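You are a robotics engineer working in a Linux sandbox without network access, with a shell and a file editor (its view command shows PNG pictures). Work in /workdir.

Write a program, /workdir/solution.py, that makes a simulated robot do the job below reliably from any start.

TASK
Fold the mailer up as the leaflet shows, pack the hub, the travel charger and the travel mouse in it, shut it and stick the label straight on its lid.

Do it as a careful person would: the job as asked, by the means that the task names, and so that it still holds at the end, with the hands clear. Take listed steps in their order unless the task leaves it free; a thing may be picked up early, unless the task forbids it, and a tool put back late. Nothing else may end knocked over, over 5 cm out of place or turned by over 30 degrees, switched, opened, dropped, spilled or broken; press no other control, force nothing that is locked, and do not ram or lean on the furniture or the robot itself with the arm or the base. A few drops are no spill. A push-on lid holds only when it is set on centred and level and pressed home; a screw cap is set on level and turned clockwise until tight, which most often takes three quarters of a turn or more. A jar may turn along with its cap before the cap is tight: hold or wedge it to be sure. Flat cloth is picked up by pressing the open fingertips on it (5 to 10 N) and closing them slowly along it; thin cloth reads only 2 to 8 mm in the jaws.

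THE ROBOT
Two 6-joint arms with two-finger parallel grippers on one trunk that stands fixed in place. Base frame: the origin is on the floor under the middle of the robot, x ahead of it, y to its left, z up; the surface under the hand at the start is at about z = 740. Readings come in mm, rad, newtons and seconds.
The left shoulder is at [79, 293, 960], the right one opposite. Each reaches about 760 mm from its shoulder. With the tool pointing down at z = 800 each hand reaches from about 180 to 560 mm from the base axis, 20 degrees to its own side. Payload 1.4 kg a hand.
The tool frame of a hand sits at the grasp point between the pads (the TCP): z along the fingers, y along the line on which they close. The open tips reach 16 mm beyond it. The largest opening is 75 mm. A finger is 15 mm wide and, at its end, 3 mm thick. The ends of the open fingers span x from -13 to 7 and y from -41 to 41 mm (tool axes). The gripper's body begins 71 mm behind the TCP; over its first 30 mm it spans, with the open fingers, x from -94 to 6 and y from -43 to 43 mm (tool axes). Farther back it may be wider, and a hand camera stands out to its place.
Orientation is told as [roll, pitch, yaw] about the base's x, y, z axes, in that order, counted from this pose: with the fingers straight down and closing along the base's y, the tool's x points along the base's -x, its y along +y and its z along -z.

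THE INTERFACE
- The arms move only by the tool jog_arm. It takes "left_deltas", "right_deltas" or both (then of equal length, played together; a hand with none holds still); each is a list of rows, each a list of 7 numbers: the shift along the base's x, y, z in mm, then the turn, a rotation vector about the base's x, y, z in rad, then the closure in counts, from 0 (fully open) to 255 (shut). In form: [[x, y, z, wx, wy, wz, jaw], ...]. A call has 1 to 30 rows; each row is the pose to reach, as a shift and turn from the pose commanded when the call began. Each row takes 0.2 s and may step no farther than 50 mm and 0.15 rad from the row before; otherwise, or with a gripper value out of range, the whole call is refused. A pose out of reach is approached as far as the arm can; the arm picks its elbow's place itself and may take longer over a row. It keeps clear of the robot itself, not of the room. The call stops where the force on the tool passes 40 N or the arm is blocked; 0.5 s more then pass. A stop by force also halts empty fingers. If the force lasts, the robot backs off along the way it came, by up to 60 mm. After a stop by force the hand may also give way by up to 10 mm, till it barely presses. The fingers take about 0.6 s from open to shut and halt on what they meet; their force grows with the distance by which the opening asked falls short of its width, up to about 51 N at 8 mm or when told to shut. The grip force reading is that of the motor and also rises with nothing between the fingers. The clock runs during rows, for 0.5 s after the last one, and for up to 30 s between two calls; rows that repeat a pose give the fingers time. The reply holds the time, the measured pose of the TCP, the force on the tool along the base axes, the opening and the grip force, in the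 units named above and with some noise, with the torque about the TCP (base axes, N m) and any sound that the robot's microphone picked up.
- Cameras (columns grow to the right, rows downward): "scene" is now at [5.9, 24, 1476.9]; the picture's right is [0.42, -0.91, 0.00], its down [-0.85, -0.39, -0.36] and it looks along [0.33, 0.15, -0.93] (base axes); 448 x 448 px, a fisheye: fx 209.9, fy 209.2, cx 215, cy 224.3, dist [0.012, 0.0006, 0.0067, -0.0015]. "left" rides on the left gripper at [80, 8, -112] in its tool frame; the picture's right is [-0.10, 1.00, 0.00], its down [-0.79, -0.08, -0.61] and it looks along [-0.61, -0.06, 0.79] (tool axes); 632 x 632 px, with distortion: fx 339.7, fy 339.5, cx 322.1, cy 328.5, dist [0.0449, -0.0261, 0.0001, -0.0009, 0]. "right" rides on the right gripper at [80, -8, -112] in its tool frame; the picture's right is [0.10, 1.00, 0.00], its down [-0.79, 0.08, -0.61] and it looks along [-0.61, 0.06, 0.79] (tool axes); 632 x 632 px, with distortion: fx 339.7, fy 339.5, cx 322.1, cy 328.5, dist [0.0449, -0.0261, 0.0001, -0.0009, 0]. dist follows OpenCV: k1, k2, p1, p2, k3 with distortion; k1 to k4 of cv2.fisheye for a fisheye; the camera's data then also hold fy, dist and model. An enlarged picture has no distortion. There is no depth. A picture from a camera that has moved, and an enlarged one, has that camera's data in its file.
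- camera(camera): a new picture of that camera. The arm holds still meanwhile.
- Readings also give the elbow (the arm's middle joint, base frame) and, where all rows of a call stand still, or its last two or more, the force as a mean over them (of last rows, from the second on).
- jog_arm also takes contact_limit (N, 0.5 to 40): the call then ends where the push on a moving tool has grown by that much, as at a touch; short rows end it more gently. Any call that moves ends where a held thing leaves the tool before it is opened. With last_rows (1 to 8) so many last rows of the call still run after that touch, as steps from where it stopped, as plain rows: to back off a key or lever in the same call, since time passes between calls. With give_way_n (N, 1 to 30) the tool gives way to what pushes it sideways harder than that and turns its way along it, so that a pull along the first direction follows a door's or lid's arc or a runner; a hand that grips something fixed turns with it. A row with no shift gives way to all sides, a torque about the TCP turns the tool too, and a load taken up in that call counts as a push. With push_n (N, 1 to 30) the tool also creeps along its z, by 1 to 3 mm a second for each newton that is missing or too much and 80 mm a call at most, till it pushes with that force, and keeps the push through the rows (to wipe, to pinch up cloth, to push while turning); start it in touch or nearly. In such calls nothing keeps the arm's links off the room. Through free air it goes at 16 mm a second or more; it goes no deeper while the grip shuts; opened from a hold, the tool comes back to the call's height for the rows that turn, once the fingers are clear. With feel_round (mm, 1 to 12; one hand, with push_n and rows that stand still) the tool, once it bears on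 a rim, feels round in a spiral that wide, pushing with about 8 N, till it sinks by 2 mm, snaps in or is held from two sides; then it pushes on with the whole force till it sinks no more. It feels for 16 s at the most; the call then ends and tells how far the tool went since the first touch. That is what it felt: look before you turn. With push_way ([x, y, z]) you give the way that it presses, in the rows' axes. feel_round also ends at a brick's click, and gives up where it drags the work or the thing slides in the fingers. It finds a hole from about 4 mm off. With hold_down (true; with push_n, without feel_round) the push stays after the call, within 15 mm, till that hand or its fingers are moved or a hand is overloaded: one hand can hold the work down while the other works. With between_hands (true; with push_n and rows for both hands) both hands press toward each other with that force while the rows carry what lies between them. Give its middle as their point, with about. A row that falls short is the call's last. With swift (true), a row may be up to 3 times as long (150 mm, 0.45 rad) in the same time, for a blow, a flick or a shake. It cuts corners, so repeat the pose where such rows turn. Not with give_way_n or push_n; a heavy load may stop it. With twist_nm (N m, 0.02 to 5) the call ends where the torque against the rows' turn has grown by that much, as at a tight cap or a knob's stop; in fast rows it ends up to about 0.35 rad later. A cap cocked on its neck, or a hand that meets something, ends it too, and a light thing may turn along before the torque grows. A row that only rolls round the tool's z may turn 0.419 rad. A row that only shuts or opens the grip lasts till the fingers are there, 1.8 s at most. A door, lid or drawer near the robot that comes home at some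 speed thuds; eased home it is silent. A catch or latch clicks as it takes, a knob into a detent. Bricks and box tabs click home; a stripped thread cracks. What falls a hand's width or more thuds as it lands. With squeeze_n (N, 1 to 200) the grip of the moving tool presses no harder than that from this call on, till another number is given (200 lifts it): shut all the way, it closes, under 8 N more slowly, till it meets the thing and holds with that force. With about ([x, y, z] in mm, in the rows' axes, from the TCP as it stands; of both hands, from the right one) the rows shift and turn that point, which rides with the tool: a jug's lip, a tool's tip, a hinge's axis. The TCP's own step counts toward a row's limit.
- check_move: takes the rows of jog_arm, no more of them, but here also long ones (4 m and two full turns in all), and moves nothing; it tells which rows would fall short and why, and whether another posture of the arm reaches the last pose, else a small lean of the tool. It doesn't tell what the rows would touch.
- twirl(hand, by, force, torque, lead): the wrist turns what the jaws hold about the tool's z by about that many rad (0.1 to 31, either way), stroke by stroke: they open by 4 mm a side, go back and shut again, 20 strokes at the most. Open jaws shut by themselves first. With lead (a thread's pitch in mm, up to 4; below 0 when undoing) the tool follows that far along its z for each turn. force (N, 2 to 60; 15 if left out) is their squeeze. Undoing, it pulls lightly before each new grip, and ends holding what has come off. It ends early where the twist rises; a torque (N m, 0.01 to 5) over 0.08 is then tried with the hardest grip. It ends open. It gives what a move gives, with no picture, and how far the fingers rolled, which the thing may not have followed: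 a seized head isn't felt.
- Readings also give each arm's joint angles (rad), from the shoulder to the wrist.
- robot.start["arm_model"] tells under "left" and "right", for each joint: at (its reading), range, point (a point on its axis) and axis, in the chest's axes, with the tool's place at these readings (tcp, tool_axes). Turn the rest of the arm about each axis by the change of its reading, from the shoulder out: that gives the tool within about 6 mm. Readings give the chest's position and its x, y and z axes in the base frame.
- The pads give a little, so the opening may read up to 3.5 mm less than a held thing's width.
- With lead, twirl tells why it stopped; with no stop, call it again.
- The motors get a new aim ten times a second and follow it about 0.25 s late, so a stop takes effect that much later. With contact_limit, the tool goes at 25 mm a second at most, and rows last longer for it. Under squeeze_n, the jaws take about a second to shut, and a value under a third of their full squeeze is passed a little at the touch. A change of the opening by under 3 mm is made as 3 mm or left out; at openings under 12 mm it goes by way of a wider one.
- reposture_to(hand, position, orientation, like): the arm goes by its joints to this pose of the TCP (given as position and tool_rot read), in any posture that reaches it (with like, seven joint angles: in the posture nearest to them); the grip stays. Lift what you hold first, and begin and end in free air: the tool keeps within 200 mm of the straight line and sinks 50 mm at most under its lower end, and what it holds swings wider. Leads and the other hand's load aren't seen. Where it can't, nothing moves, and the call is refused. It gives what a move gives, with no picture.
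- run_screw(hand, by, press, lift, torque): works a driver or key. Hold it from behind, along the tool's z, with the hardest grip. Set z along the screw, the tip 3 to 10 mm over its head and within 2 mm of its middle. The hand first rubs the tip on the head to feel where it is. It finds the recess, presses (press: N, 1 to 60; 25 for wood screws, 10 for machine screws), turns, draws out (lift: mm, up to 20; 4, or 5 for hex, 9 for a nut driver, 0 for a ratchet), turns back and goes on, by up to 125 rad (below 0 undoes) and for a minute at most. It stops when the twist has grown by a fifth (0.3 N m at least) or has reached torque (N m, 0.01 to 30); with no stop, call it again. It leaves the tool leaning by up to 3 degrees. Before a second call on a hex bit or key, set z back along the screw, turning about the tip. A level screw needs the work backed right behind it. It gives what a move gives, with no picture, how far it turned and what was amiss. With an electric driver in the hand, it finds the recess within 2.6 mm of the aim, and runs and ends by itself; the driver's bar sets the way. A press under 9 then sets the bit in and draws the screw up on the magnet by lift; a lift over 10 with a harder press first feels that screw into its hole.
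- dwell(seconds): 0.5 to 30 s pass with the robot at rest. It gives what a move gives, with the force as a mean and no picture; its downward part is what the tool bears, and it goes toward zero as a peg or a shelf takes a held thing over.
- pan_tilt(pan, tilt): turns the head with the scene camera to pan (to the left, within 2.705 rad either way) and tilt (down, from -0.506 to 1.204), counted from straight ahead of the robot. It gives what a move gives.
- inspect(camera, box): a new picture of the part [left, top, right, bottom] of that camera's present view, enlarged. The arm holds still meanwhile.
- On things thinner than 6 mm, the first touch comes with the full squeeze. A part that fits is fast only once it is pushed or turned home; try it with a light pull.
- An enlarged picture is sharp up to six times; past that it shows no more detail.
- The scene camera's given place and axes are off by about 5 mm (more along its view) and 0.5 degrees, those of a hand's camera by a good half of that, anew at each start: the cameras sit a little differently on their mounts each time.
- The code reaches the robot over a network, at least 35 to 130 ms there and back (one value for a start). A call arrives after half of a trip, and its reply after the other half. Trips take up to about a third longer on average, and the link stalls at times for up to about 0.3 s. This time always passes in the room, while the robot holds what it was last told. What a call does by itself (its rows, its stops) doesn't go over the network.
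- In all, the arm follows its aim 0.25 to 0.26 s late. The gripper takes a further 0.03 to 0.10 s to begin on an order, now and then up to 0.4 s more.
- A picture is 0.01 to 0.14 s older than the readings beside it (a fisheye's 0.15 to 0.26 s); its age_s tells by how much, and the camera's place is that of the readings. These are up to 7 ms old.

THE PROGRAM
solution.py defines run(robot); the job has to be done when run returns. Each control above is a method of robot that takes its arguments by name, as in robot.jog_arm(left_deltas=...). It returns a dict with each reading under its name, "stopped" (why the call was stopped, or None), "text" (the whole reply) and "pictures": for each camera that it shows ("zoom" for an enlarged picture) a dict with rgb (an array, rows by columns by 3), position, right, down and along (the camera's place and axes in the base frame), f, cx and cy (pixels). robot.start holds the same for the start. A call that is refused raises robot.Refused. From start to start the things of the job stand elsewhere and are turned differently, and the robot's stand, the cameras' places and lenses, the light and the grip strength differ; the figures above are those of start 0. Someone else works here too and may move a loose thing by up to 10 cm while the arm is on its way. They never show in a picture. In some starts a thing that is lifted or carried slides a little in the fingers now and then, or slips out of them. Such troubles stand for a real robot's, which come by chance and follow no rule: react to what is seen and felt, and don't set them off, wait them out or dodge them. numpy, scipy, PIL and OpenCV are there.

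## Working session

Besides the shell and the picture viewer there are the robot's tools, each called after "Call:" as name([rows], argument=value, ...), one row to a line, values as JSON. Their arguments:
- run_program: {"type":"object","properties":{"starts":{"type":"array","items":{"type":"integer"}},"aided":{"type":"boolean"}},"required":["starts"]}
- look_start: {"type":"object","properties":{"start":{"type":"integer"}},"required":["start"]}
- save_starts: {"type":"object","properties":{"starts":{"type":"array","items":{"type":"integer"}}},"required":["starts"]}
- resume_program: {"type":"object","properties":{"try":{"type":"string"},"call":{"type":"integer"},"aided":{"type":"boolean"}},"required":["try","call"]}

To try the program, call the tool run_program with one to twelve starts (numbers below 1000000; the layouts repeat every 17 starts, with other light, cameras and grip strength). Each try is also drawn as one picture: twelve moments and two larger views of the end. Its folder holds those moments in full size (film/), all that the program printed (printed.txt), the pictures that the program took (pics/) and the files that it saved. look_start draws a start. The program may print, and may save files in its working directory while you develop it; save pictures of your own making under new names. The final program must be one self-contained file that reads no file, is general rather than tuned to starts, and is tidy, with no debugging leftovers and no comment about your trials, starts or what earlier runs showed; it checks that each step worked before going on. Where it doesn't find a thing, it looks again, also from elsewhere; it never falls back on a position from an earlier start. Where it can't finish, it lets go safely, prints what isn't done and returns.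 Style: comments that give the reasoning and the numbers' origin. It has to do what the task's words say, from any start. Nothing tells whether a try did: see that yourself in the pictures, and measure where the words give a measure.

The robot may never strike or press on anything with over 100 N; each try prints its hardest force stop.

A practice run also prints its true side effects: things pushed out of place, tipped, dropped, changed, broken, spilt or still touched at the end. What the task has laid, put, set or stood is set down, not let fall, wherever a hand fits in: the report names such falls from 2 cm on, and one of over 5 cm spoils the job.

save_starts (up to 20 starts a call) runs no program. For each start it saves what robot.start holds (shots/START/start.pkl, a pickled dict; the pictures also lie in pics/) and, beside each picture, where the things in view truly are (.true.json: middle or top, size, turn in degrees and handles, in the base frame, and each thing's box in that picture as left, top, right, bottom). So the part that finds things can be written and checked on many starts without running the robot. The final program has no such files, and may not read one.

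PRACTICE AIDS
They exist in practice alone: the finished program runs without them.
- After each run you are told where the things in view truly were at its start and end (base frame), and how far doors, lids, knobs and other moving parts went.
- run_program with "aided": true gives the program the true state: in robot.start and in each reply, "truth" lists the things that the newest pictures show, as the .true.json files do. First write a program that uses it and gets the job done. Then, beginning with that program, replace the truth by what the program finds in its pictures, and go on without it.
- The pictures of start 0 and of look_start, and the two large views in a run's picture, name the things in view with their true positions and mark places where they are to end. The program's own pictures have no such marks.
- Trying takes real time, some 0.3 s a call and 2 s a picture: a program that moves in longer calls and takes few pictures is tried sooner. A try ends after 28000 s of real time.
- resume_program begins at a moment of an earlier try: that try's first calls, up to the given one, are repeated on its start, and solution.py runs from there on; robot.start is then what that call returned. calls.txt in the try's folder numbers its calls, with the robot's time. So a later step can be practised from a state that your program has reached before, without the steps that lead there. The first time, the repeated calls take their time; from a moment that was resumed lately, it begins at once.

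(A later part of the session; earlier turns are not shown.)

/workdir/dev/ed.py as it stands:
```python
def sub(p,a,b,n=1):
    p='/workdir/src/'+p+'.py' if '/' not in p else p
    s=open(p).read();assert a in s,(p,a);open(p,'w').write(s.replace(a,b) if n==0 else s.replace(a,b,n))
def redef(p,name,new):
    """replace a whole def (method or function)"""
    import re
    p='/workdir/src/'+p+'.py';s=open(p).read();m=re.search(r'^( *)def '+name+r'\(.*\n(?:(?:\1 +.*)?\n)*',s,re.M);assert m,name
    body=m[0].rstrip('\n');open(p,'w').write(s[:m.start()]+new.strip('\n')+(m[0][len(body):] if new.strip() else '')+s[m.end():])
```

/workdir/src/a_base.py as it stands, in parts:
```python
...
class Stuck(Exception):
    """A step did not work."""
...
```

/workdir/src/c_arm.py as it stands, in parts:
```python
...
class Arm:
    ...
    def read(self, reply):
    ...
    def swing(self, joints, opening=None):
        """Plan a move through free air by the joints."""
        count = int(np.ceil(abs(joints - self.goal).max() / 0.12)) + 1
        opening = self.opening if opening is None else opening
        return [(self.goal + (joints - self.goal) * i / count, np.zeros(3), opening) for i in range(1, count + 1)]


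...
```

```bash
cd /workdir && grep -n "posture(" src/*.py; cat src/e_pack.py src/i_job.py
```

```text
src/c_arm.py:114:    def posture(self, target):
src/e_bench.py:97:                joints = arm.posture(pose(place + share * (home - place), axes))
src/e_bench.py:159:        plan = arm.swing(arm.posture(pose(TABLE_Z * UP + place, hand(yaw, 10))), FULL_OPENING)
src/e_move.py:45:    joints, points = arm.posture(target), hand_points(target, opening)
src/e_move.py:69:        postures = {arm: arm.posture(target) for arm, (target, _) in targets.items()}
src/e_pack.py:74:        joints = arm.posture(view)
src/e_pack.py:132:        low = [arm.tip_at(step[0])[:3, 3] for step in arm.swing(arm.posture(pose(45 * UP) @ target))]
src/e_pack.py:135:        self.play({arm: arm.swing(arm.solve(pose(height * UP) @ target, arm.posture(pose(45 * UP) @ target))[0])})
src/f_fold.py:72:        joints = arm.posture(pose([self.edge + 20, self.place[1], TABLE_Z], axes))


# ---------------------------------------------------------------- the goods

# For each thing: the hand that packs it, that hand's lean along it and roll about it, its heading in the
# box, and the places where it passes the rim, lands and stays. Lean and roll keep the hand off the upright
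# lid. All three end toward the back, as the tuck flap needs 3 mm inside the front wall.
Berth = namedtuple("Berth", "side lean roll heading entry landing place")
BERTHS = {
    "hub": Berth(LEFT, 22, 18, -90, (12, -26), (32, -42), (33, -42)),
    "travel charger": Berth(RIGHT, 20, 0, 0, (-14, -40), (-27, -43), (-18, -43)),
    "travel mouse": Berth(LEFT, 32, 0, 0, (0, 42), (0, 46), (2, 46))}
GRIP_HEIGHT = 3.0                   # of the fingers' lowest corner over what a thing lies on


def grasp(name, place, lean, skew=0.0, roll=0.0):
    """The pose of a hand that holds a thing across its width, leant along it and rolled about it."""
    height = GRIP_HEIGHT + 6 * sin(lean) + (LOOKS[name][1] + 16) / 2 * abs(sin(roll))
    return on_table(*place) @ pose([0, 0, height], about(UP, skew) @ about([1, 0, 0], roll) @ hand(0, lean))


def above(target):
    """From here the hand's camera sees a thing between the open fingers."""
    return pose(25 * UP) @ target @ pose([0, 0, -45])


class Packer(Mover):
    """Taking the goods up and setting them down."""

    def choose_grasp(self, name, place, packing):
        """(cost, arm, the thing's place with the heading that the hand takes, lean, skew, roll)."""
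        heights, best = self.heights_but(name), (np.inf,)
        if packing:
            ways = [(0, BERTHS[name].side, BERTHS[name].lean, 0, 0)]
        else:
            # Far things can only be taken askew or rolled; they then turn as the jaws shut.
            skews = (0, 20, -20, 35, -35) if name == "hub" else (0, 15, -15)
            rolls = (0,) if name == "travel mouse" else (0, 10, -10)        # a raised finger slips off its dome
            ways = sorted((abs(lean - 20) / 5 + abs(skew) / 2 + abs(roll) + 60 * (side != BERTHS[name].side),
                           side, lean, skew, roll)
                          for side in SIDES for lean in (0, 20, 40) for skew in skews for roll in rolls)
        for cost, side, *way in ways:
            for flip in (0, 180) if cost < best[0] else ():
                arm, turned = self.arms[side], place + [0, 0, flip]
                target = grasp(name, turned, *way)
                total = cost + 25 * (hindrance(arm, target, LOOKS[name][1] + 4, heights)
                                     + hindrance(arm, above(target), FULL_OPENING, heights))
                if total < best[0]:
                    best = (total, arm, turned, *way)
        return best

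    def sight(self, arm, name):
        """Look at a thing with the hand's camera. Returns how far it is from where it was thought to be."""
        picture, place = self.look_from(arm), self.things[name]
        ground = table_colour(picture, footprint(name, place, 22 + LOOKS[name][2] * 0.8))
        spots = place[:2] + np.mgrid[-12:13:4, -12:13:4].reshape(2, -1).T
        score, found = find_thing(picture, ground, LOOKS[name], spots, HAND_LENIENCE)
        trace(self, "sight", picture, name, score, None if found is None else found - place)
        if score < LIKELY:
            return np.inf
        # The slanted view errs by up to 7 mm and the head's by up to 5, each in its own way, so both count.
        self.things[name] = place + 0.65 * np.r_[found[:2] - place[:2], wrap(found[2] - place[2], 180)]
        return np.linalg.norm(found[:2] - place[:2])

    def holds(self, arm, name):
        return -8 < arm.gap - LOOKS[name][1] < 8

    def pick(self, name, packing):
        """Take a thing up. Returns the hand and its lean, or None if that didn't work."""
        cost, *choice = self.choose_grasp(name, self.things[name], packing)
        self.expect(cost < np.inf, f"the {name} is out of reach")
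        arm, place, lean, skew, roll = choice
        view = above(grasp(name, place, lean, skew, roll))
        joints = arm.posture(view)
        self.rise(arm)
        self.play({arm: arm.swing(arm.solve(pose(35 * UP) @ view, joints)[0], FULL_OPENING)})
        plan = arm.swing(joints)
        self.play({arm: plan + plan[-1:] * 2})
        self.settle(arm)
        if self.sight(arm, name) > 14:
            return None
        place = np.r_[self.things[name][:2], place[2] + wrap(self.things[name][2] - place[2], 180)]
        target, opening = grasp(name, place, lean, skew, roll), min(FULL_OPENING, LOOKS[name][1] + 18 + abs(skew) / 2)
        # Of the 9 mm that each finger has to spare, 4 are given up to keep off a near neighbour.
        room = distances(self.heights_but(name))[cells(carry(target, np.outer(SIDES, [0, opening / 2, 0])))].clip(4, 16)
        target = target @ pose([0, (room[0] - room[1]) / 3, 0])
        self.move(arm, [pose(30 * UP) @ target], 70, opening=opening)
        if self.lower(arm, target):
            self.move(arm, [target] * 6, opening=0, squeeze_n=25)
            trace(self, "gripped", arm)
            if self.holds(arm, name):
                self.move(arm, [pose(12 * UP) @ target, pose(25 * UP) @ target @ pose([0, 0, -25])], 70)
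            if self.holds(arm, name):
                return arm, lean
        self.release(arm, opening, pose(35 * UP) @ target, above(target))
        return None

    def lower(self, arm, target):
        """Go down the last bit to a pose. Returns False where the thing, slid in the fingers, lands early."""
        for height in (7, 0):
            self.move(arm, [pose(height * UP) @ target], 40)
            if arm.tip[2, 3] - arm.aim[2, 3] > 6:
                self.move(arm, [arm.tip], 40)
                return False
        return True

    def release(self, arm, opening, *away):
        self.move(arm, [arm.aim] * 3, opening=min(opening, FULL_OPENING), squeeze_n=200)
        self.move(arm, away, 100)

    def set_aside(self, name, needed):
        """Put a thing down outside the cells needed, turned so that it can be taken for packing."""
        for _ in range(4):
            place = self.things[name]
            if not np.any(needed & patch(footprint(name, place))) and self.choose_grasp(name, place, True)[0] < 30:
                return
            held = self.pick(name, False)
            if held:
                arm, lean = held
                self.things[name] = self.free_spot(name, arm, lean, needed)
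                target = grasp(name, self.things[name], lean)
                self.bring(arm, target)
                self.move(arm, [pose(14 * UP) @ target], 70)
                self.lower(arm, target)
                self.release(arm, LOOKS[name][1] + 16, pose(30 * UP) @ target)
            self.seek(name)
            if held and np.linalg.norm(self.things[name][:2] - target[:2, 3]) < 15 and arm.side == BERTHS[name].side:
                return

    def bring(self, arm, target):
        """Carry a thing to above a pose, no higher than what stands on the way asks for."""
        low = [arm.tip_at(step[0])[:3, 3] for step in arm.swing(arm.posture(pose(45 * UP) @ target))]
        height = max(45, 5 + cv2.dilate(self.heights, disc(50))[cells(low[2:-2] or low)].max())
        self.rise(arm, height=height + GRIP_HEIGHT)
        self.play({arm: arm.swing(arm.solve(pose(height * UP) @ target, arm.posture(pose(45 * UP) @ target))[0])})

    def free_spot(self, name, arm, lean, needed):
        packer, heights = self.arms[BERTHS[name].side], self.heights_but(name)
        spots = self.spots[0][::5]
        out = spots - packer.points[0, :2]
        places = np.concatenate([np.c_[spots, bearing(out.T) + turned] for turned in (0, 40, -40)])
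        corners = placed(places, edge_points(footprint(name, (0, 0, 0)), 20)[0])
        room = np.min([distances(needed)[cells(corners)] - 12, distances(heights)[cells(corners)] - 30,
                       corners[..., 0] - self.edge - 25], axis=(0, 2))
        cost = np.linalg.norm(places[:, :2] - self.things[name][:2], axis=1) + 20 * np.maximum(0, -room)
        reach = np.linalg.norm(places[:, :2] - arm.points[0, :2], axis=1)
        for place in places[np.argsort(cost + 1000 * (reach > 530))]:
            target = grasp(name, place, lean)
            if self.choose_grasp(name, place, True)[0] == 0 and not any(
                    hindrance(arm, at, FULL_OPENING, heights) for at in (target, pose(45 * UP) @ target)):
                return place
        raise Stuck(f"there is no room to put the {name} aside")

    def filled(self):
        """The area of what isn't card in the box, as far as the head sees over the front wall."""
        self.park(*self.arms.values())
        self.survey("lid")
        points = carry(self.box, grid(np.arange(-34, 51, 2), np.arange(-88, 89, 2), 19)).reshape(-1, 3)
        picture = self.look(points)
        return 4 * np.sum(picture.sample(brownness(picture, self.ground), points) <= 0)

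    def pack(self, name):
        """Bring a thing in over the side wall and set it on the tray's floor; if it gets lost, find it again."""
        berth, arm, before = BERTHS[name], self.arms[BERTHS[name].side], self.filled()

        def at(x, y, z):
            tilted = pose([x, y, CARD + z + LOOKS[name][1] / 2 * sin(berth.roll)],
                          about(UP, berth.heading) @ about([1, 0, 0], berth.roll))
            return self.box @ tilted @ invert(on_table(0, 0, 0)) @ grasp(name, (0, 0, 0), berth.lean)
        for _ in range(5):
            self.set_aside(name, patch(placed(self.place, rectangle(-110, 110, -170, 170))))
            if self.pick(name, True):
                self.bring(arm, at(0, arm.side * 230, -CARD))
                self.survey("lid")
                over, entry = at(-20, berth.entry[1], 70), at(*berth.entry, 62)
                self.move(arm, [at(0, arm.side * 200, 70), at(-20, arm.side * 150, 70), over, entry], 120)
                self.settle(arm)
                trace(self, "over", arm)
                if self.holds(arm, name):
                    self.move(arm, [at(*berth.entry, 40), at(*berth.landing, 26), at(*berth.landing, 14)], 40)
                    if self.lower(arm, at(*berth.landing, 0)):
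                        self.move(arm, [at(*berth.place, 0)], 30)
                    trace(self, "down", arm)
                    self.release(arm, arm.gap + 9, at(*berth.place, 26), entry, pose(20 * UP) @ over)
                self.stand_by(arm)
            # The least that shows of a thing is the charger's 2000 square mm.
            if self.filled() > before + 900:
                del self.things[name]
                return
            self.seek(name)
        raise Stuck(f"the {name} doesn't get into the box")
# ---------------------------------------------------------------- the job

# Where the mailer lies for each part of the work.
Stations = namedtuple("Stations", "opening walls first_side second_side rest")


class Job(Labeller):
    """The steps in their order."""

    def __init__(self, robot):
        super().__init__(robot)
        self.stations = None
        self.prise_side = None          # the hand that opens the blank
        self.wall_side = None           # the hand that raises the front and back walls
        self.first = None               # the side wall that is folded first

    def look_round(self):
        self.gauge()
        trace(self, "gauged")
        self.measure_edge()
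        self.chart()

    def plan(self):
        """Choose a place for each step, and the hands that work in it. Returns the points that the hands pass."""
        # Each step is planned with the grip by which the mailer is then taken to the next one's place.
        def walls(side, first):
            return lambda job: (job.raise_walls(side), job.grip_back(job.arms[-first], job.place))

        def first_side(first):
            return lambda job: (job.first_side(first, job.place), job.grip_front(job.arms[first], job.place))

        def second_side(job):
            job.second_side(-self.first, job.place)
            job.grip_front(job.arms[RIGHT], job.place)

        def lid(job):
            job.fold_flaps(job.place)
            job.tuck_in()
        brink = np.array([(max(self.edge + FLOOR_X - OVERHANG, NEAREST), y, 0) for y in range(-150, 131, 10)])
        ways = {side: self.station(lambda job: job.prise(side), OUTLINE, self.place, brink) for side in (RIGHT, LEFT)}
        # Under the plate, each mm more of lever that a hand can get counts much.
        self.prise_side = min(ways, key=lambda side: ways[side].cost - 40 * self.lever(self.arms[-side])[0])
        choices = [ways[self.prise_side]]
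        ways = {(side, first): self.station(walls(side, first), OUTLINE, choices[0].place)
                for side in SIDES for first in SIDES}
        sides = {first: min((RIGHT, LEFT), key=lambda side: ways[side, first].cost) for first in SIDES}
        then = {first: self.station(first_side(first), WALLS_SHAPE, ways[sides[first], first].place) for first in SIDES}
        self.first = min(SIDES, key=lambda first: ways[sides[first], first].cost + then[first].cost)
        self.wall_side = sides[self.first]
        choices += [ways[self.wall_side, self.first], then[self.first]]
        for step in (second_side, lid):
            choices.append(self.station(step, BOX_SHAPE, choices[-1].place))
        trace(self, "note", self.wall_side, self.first, *((np.round(c.cost), c.place) for c in choices))
        self.expect(all(choice.cost < np.inf for choice in choices), "there is no room to fold the mailer")
        self.stations = Stations(*(choice.place for choice in choices))
        return np.vstack([choice.points for choice in choices])

    def make_room(self):
        """Put aside the goods that lie where the hands or the mailer will pass."""
        points, needed = self.plan(), np.zeros_like(patch(OUTLINE))
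        needed[cells(points[points[:, 2] < TABLE_Z + GOODS_HEIGHT + 15])] = 1
        flat = [self.place, *self.route(self.place, self.stations.opening), self.stations.walls]
        for way, shape in ((flat, OUTLINE), (self.stations[1:], WALLS_SHAPE)):
            for start, goal in zip(way, way[1:]):
                for place in np.linspace(start, start + shift(start, goal), 8):
                    needed |= patch(placed(place, shape))
        for name in GOODS[::-1]:
            self.set_aside(name, cv2.dilate(needed, disc(16)))
        self.park(*self.arms.values())
        self.find_blank()

    def open_blank(self):
        """Give the back crease a first bend, so that pressing on one half of the blank lifts the other."""
        self.slide(self.stations.opening, [6, 12, 3])
        self.prise(self.prise_side)
        self.park(*self.arms.values())
        self.locate()

    def stand_walls(self):
        if "front" not in self.folds:
            self.slide(self.stations.walls, [8, 10, 3])
        self.raise_walls(self.wall_side)

    def bring_to_rest(self):
        """Move the tray to where it is packed and shut, while it is still light."""
        if np.any(abs(shift(self.place, self.stations.rest)) > [12, 20, 5]):
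            self.grip_front(self.arms[RIGHT], self.stations.rest)
            self.let_go(self.arms[RIGHT])

    def steps(self):
        return [
            ("finding the things", self.look_round),
            ("making room", self.make_room),
            ("opening the blank", self.open_blank),
            ("the front and back walls", self.stand_walls),
            ("the first side wall", lambda: self.first_side(self.first, self.stations.first_side)),
            ("the second side wall", lambda: self.second_side(-self.first, self.stations.second_side)),
            ("moving the tray", self.bring_to_rest),
            *((f"packing the {name}", lambda name=name: self.pack(name)) for name in GOODS),
            ("the lid's flaps", lambda: self.fold_flaps(self.stations.rest)),
            ("shutting the lid", lambda: self.shut(self.stations.rest)),
            ("the label", self.stick_label)]


def run(robot):
    job = Job(robot)
    steps = job.steps()
    for done, (_, step) in enumerate(steps):
        try:
            job.insist(step)
        except (Stuck, robot.Refused) as trouble:
            with suppress(Stuck, robot.Refused):
                job.withdraw()
            print(f"Stopped, as {trouble}. Not done: {', '.join(name for name, _ in steps[done:])}.")
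            return
    print("The mailer is folded, packed, shut and labelled.")
```

```bash
cd /workdir && python - <<'E'
import sys;sys.path.insert(0,'dev')
from ed import *
s=open('src/c_arm.py').read()
a='''        """Plan a move through free air by the joints."""
'''
b=a+'''        if joints is None:
            raise Stuck(f"a place is out of the {self.name} hand's reach")
'''
assert a in s
open('src/c_arm.py','w').write(s.replace(a,b))
E
cat src/e_bench.py; python dev/build.py
```

```text
# ---------------------------------------------------------------- looking round

# (yaw, lean, toward) of the right hand for its pictures of the blank; the left one mirrors them.
# They span the postures in which the hands then work.
GAUGE_VIEWS = [(20, 10, 40), (-45, 20, 40), (-20, 35, 90), (45, 40, 80), (95, 30, 100), (135, 15, 60),
               (80, 30, 10), (10, 35, 0)]


def mirrored(side, yaw, lean=0.0, toward=0.0):
    """Axes given for the right hand, for the hand of either side."""
    return hand(-side * yaw, lean, -side * toward)


class Bench(Rig):
    """Gauging the arms, and keeping track of what lies where."""

    def __init__(self, robot):
        super().__init__(robot)
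        self.place = None               # x, y and heading of the mailer
        self.folds = {}                 # the angle of each of its panels
        self.things = {}                # x, y and heading of the goods and of the label
        self.ground = None              # the table's colour to the head camera
        self.edge = None                # x of its front edge
        self.spots = None               # the places on it where goods can lie, and where the label can
        self.heights = None             # map of what stands on it and has to stay

    @property
    def box(self):
        return on_table(*self.place)

    def park(self, *arms):
        self.rise(*arms)
        self.play({arm: arm.swing(PARKED, FULL_OPENING) for arm in arms})

    def rise(self, *arms, height=100.0):
        """Lift hands over the things on the table; those that are far out come nearer as they rise."""
        plans = {}
        for arm in arms:
            lack, way = TABLE_Z + height - arm.aim[2, 3], (arm.points[0] - arm.aim[:3, 3]) * [1, 1, 0]
            for nearer in (0, 0.4, 1) if lack > 5 else ():
                target = pose(lack * (UP + nearer * unit(way))) @ arm.aim
                if arm.solve(target, arm.goal)[1] < 1:
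                    plans[arm] = arm.along([target], 180)
                    break
        if plans:
            self.play(plans)

    def overview(self):
        return self.look(grid(MAP_X[[15, -1]], MAP_Y[[15, -5]], TABLE_Z).reshape(-1, 3))

    def look_at_blank(self):
        return self.look(carry(self.box, np.c_[OUTLINE * 1.1, np.zeros(len(OUTLINE))]))

    def gauge_head(self):
        """Find the blank, and correct the head camera's height and tilt so that it lies flat on the table."""
        self.place, seen = spot_blank(self.overview())
        if seen < 0.6:
            return False
        picture = self.look_at_blank()

        def head(x):
            return pose(picture.told[:3, 3] + x[3] * UP, turn([x[4], x[5], 0]) @ picture.told[:3, :3])
        fit = fit_outline(picture, lambda x: invert(on_table(*(self.place + x[:3]))) @ head(x),
                          [20, 20, 5, 8, 0.01, 0.01], (14, 8, 4, 3, 3))
        if fit is not None:
            self.place, self.head.frame = self.place + fit[0][:3], head(fit[0])
        return fit is not None

    def find_blank(self):
        """Measure where the flat blank lies now, and return how far that is from where it was."""
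        before = self.place
        for anew in (False, True, True):
            if anew:
                self.park(*self.arms.values())
                place, seen = spot_blank(self.overview())
                self.place = place if seen > 0.4 else before
            picture = self.look_at_blank()
            fit = fit_outline(picture, lambda x: invert(on_table(*(self.place + x))) @ picture.frame,
                              [30, 30, 10], (20, 12, 6, 3, 3))
            if fit is not None:
                self.place = self.place + fit[0]
                return np.linalg.norm(shift(before, self.place) * [1, 1, 3])
        raise Stuck("the blank can't be found")

    def show_blank(self, arm):
        """Show the blank to a hand's camera from several sides."""
        middle = carry(self.box, [50, 0, 0])
        for view in GAUGE_VIEWS:
            axes = mirrored(arm.side, *view)
            # The fingers leave the picture free around 20 degrees off the tool's axis.
            sight = axes @ [-sin(20), 0, cos(20)]
            place = middle - 320 * sight - axes @ arm.camera_seat()[:3, 3]
            place = np.clip(place, [230, -300, TABLE_Z + 130], [520, 300, TABLE_Z + 220])
            home = np.r_[arm.points[0, :2] + [250, -arm.side * 150], place[2]]
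            for share in (0, 0.25, 0.5, 0.75):
                joints = arm.posture(pose(place + share * (home - place), axes))
                if joints is not None:
                    plan = arm.swing(joints, FULL_OPENING)
                    self.play({arm: plan + plan[-1:] * 3})
                    sight_blank(arm, self.look_from(arm), self.box)
                    break

    def gauge(self):
        """Find the blank, and with it the errors of the head camera and of both arms."""
        for arm in self.arms.values():
            self.anchor(arm)
        self.park(*self.arms.values())
        for tilt in (1.1, 1.0, 1.2):
            self.aim_head(tilt=tilt)
            if self.gauge_head():
                break
        else:
            raise Stuck("the blank can't be found")
        for arm in self.arms.values():
            for _ in range(3):
                arm.sightings, arm.errors = [], USUAL.copy()
                self.show_blank(arm)
                self.park(arm)
                # If the blank was moved meanwhile, the pictures don't belong together.
                if self.find_blank() < 2 and len(arm.sightings) >= 6:
                    break
            else:
                raise Stuck(f"the {arm.name} arm can't be gauged")

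    def measure_edge(self):
        """The robot's own plate hides a near edge from the head, so the hand that will work there looks."""
        arm = self.arms[RIGHT]
        for y in (-150, -250, -50):
            self.edge = find_edge(self.look_down(arm, [330, y, 130], 80))
            if self.edge is not None:
                return self.park(arm)
        raise Stuck("the table's edge can't be found")

    def tiles(self):
        """Enlarged pictures from the head that together show the table within the arms' reach."""
        return [self.look(grid([x - 150, x + 150], [y - 170, y + 170], TABLE_Z).reshape(-1, 3))
                for x in (330, 600) for y in (390, 130, -130, -420)]

    def views(self, tiles=None):
        """Ever new sets of (picture, the table's colour in it, lenience), each with the likeness that will do."""
        # Parked arms hide the table's ends, so they then swing farther out or in.
        for swung, enough in ((0.0, SURE), (-0.6, SURE), (0.4, LIKELY)):
            if swung or not tiles:
                self.rise(*self.arms.values())
                self.play({arm: arm.swing(PARKED + [swung, 0, 0, 0, 0, 0]) for arm in self.arms.values()})
                tiles = self.tiles()
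            yield [(tile, self.ground, 1.0) for tile in tiles], enough
        # What the lid or the feeder hides from the head, a hand sees from above.
        pictures = []
        for arm in self.arms.values():
            pictures += [self.look_down(arm, [x, arm.side * y, 200]) for x, y in [(300, 420), (400, 330), (300, 240)]]
            self.park(arm)
        yield [(picture, table_colour(picture, picture.frame[:2, 3] + rectangle(50, 200, -150, 150)), HAND_LENIENCE)
               for picture in pictures], SURE

    def look_down(self, arm, place, yaw=0.0):
        """A picture from a hand that stands still at a place over the table."""
        plan = arm.swing(arm.posture(pose(TABLE_Z * UP + place, hand(yaw, 10))), FULL_OPENING)
        self.play({arm: plan + plan[-1:] * 3})
        return self.look_from(arm)

    def seek(self, name, tiles=None):
        """Find a thing anywhere on the table but where the others lie."""
        best, spots = (0.0, None), self.spots[name == "label"]
        for other, place in self.things.items():
            if other != name:
                spots = spots[np.linalg.norm(spots - place[:2], axis=1) > (70 if other == "label" else 30)]
        for views, enough in self.views(tiles):
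            finds = [find_thing(picture, ground, LOOKS[name], spots, lenience) for picture, ground, lenience in views]
            best = max(best, *finds, key=lambda found: found[0])
            if best[0] > enough:
                self.things[name] = best[1]
                trace(self, "seek", name, best)
                return
        raise Stuck(f"the {name} can't be found")

    def chart(self):
        """Find the label and the goods, and map what else stands on the table."""
        pictures, free = self.tiles(), patch(placed(self.place, OUTLINE))
        self.ground, bare = map_table(pictures, free)
        free |= bare
        points = grid(MAP_X, MAP_Y, TABLE_Z)[..., :2]
        reach = np.min([np.linalg.norm(points - arm.points[0, :2], axis=-1) for arm in self.arms.values()], 0)
        # Goods have mostly table round them, unlike the drawings on the leaflet and the print on the label.
        ring = disc(76) - np.pad(disc(60), 4)
        around = cv2.filter2D(np.float32(free), -1, ring / ring.sum())
        self.spots = points[(around > 0.45) & (reach < 620)], points[reach < 680]
        for name in ("label",) + GOODS[::-1]:
            self.seek(name, pictures)
        eye = self.head.frame[:3, 3]
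        for name in GOODS:
            foot = footprint(name, self.things[name], 8)
            hidden = eye[:2] + (foot - eye[:2]) * (1 + GOODS_HEIGHT / (eye[2] - TABLE_Z))
            free |= patch(foot) | patch(hidden)
        free[MAP_X < max(self.edge + 12, 200)] = 1      # up to 200 the robot's plate hides the table
        fixed = cv2.morphologyEx(1 - free, cv2.MORPH_OPEN, disc(12))
        _, parts, stats, _ = cv2.connectedComponentsWithStats(fixed)
        small = stats[parts, cv2.CC_STAT_AREA] * CELL ** 2 < 100 ** 2
        feeder = patch(placed(self.things["label"], FEEDER))
        self.heights = np.maximum(fixed * np.where(small, LOW, TALL), TALL * feeder)

    def heights_but(self, name=None):
        """The map of heights with the goods in it but one, a little widened."""
        heights = self.heights
        for other in set(GOODS) & set(self.things) - {name}:
            heights = np.maximum(heights, (GOODS_HEIGHT + 5) * patch(footprint(other, self.things[other])))
        return cv2.dilate(heights, disc(4))

    def locate(self):
        """Look for the mailer in the shape that it has by now; returns how far it has moved."""
        if not self.folds:
            return self.find_blank()
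        if self.folds["back"] < 75:
            return self.survey(*(name for name in ("floor", "back") if name in self.folds))
        unlatched = [("outer", side) for side in SIDES if 0 < self.folds.get(("inner", side), 0) < 90]
        return self.survey("lid", *unlatched)

    def survey(self, *loose):
        """Measure the mailer's place, and the angles of the panels named; returns how far it has moved."""
        before, folds = self.place, self.folds
        for margin in (40, 160, 40, 40):
            frames = panel_frames(self.box, folds)
            corners = np.vstack([carry(frames[name], np.pad(PANELS[name][3], ((0, 0), (0, 1)))) for name in PANELS])
            picture = self.look(np.r_[corners + [margin, margin, 0], corners - [margin, margin, 0]])
            brown = brownness(picture, self.ground, self.edge, self.arms.values())
            last, (self.place, self.folds, covered) = self.place, fit_mailer(picture, brown, self.place, folds, loose)
            trace(self, "survey", picture, loose, covered)
            # The label covers a third of what is seen of the shut box.
            if margin < 100 and covered > 0.55 and np.linalg.norm(shift(last, self.place) * [1, 1, 3]) < 25:
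                return np.linalg.norm(shift(before, self.place) * [1, 1, 2])
        raise Stuck("the mailer isn't to be seen as it should be")
/workdir/solution.py 2310 lines; 0 long; unused: ['run']
```

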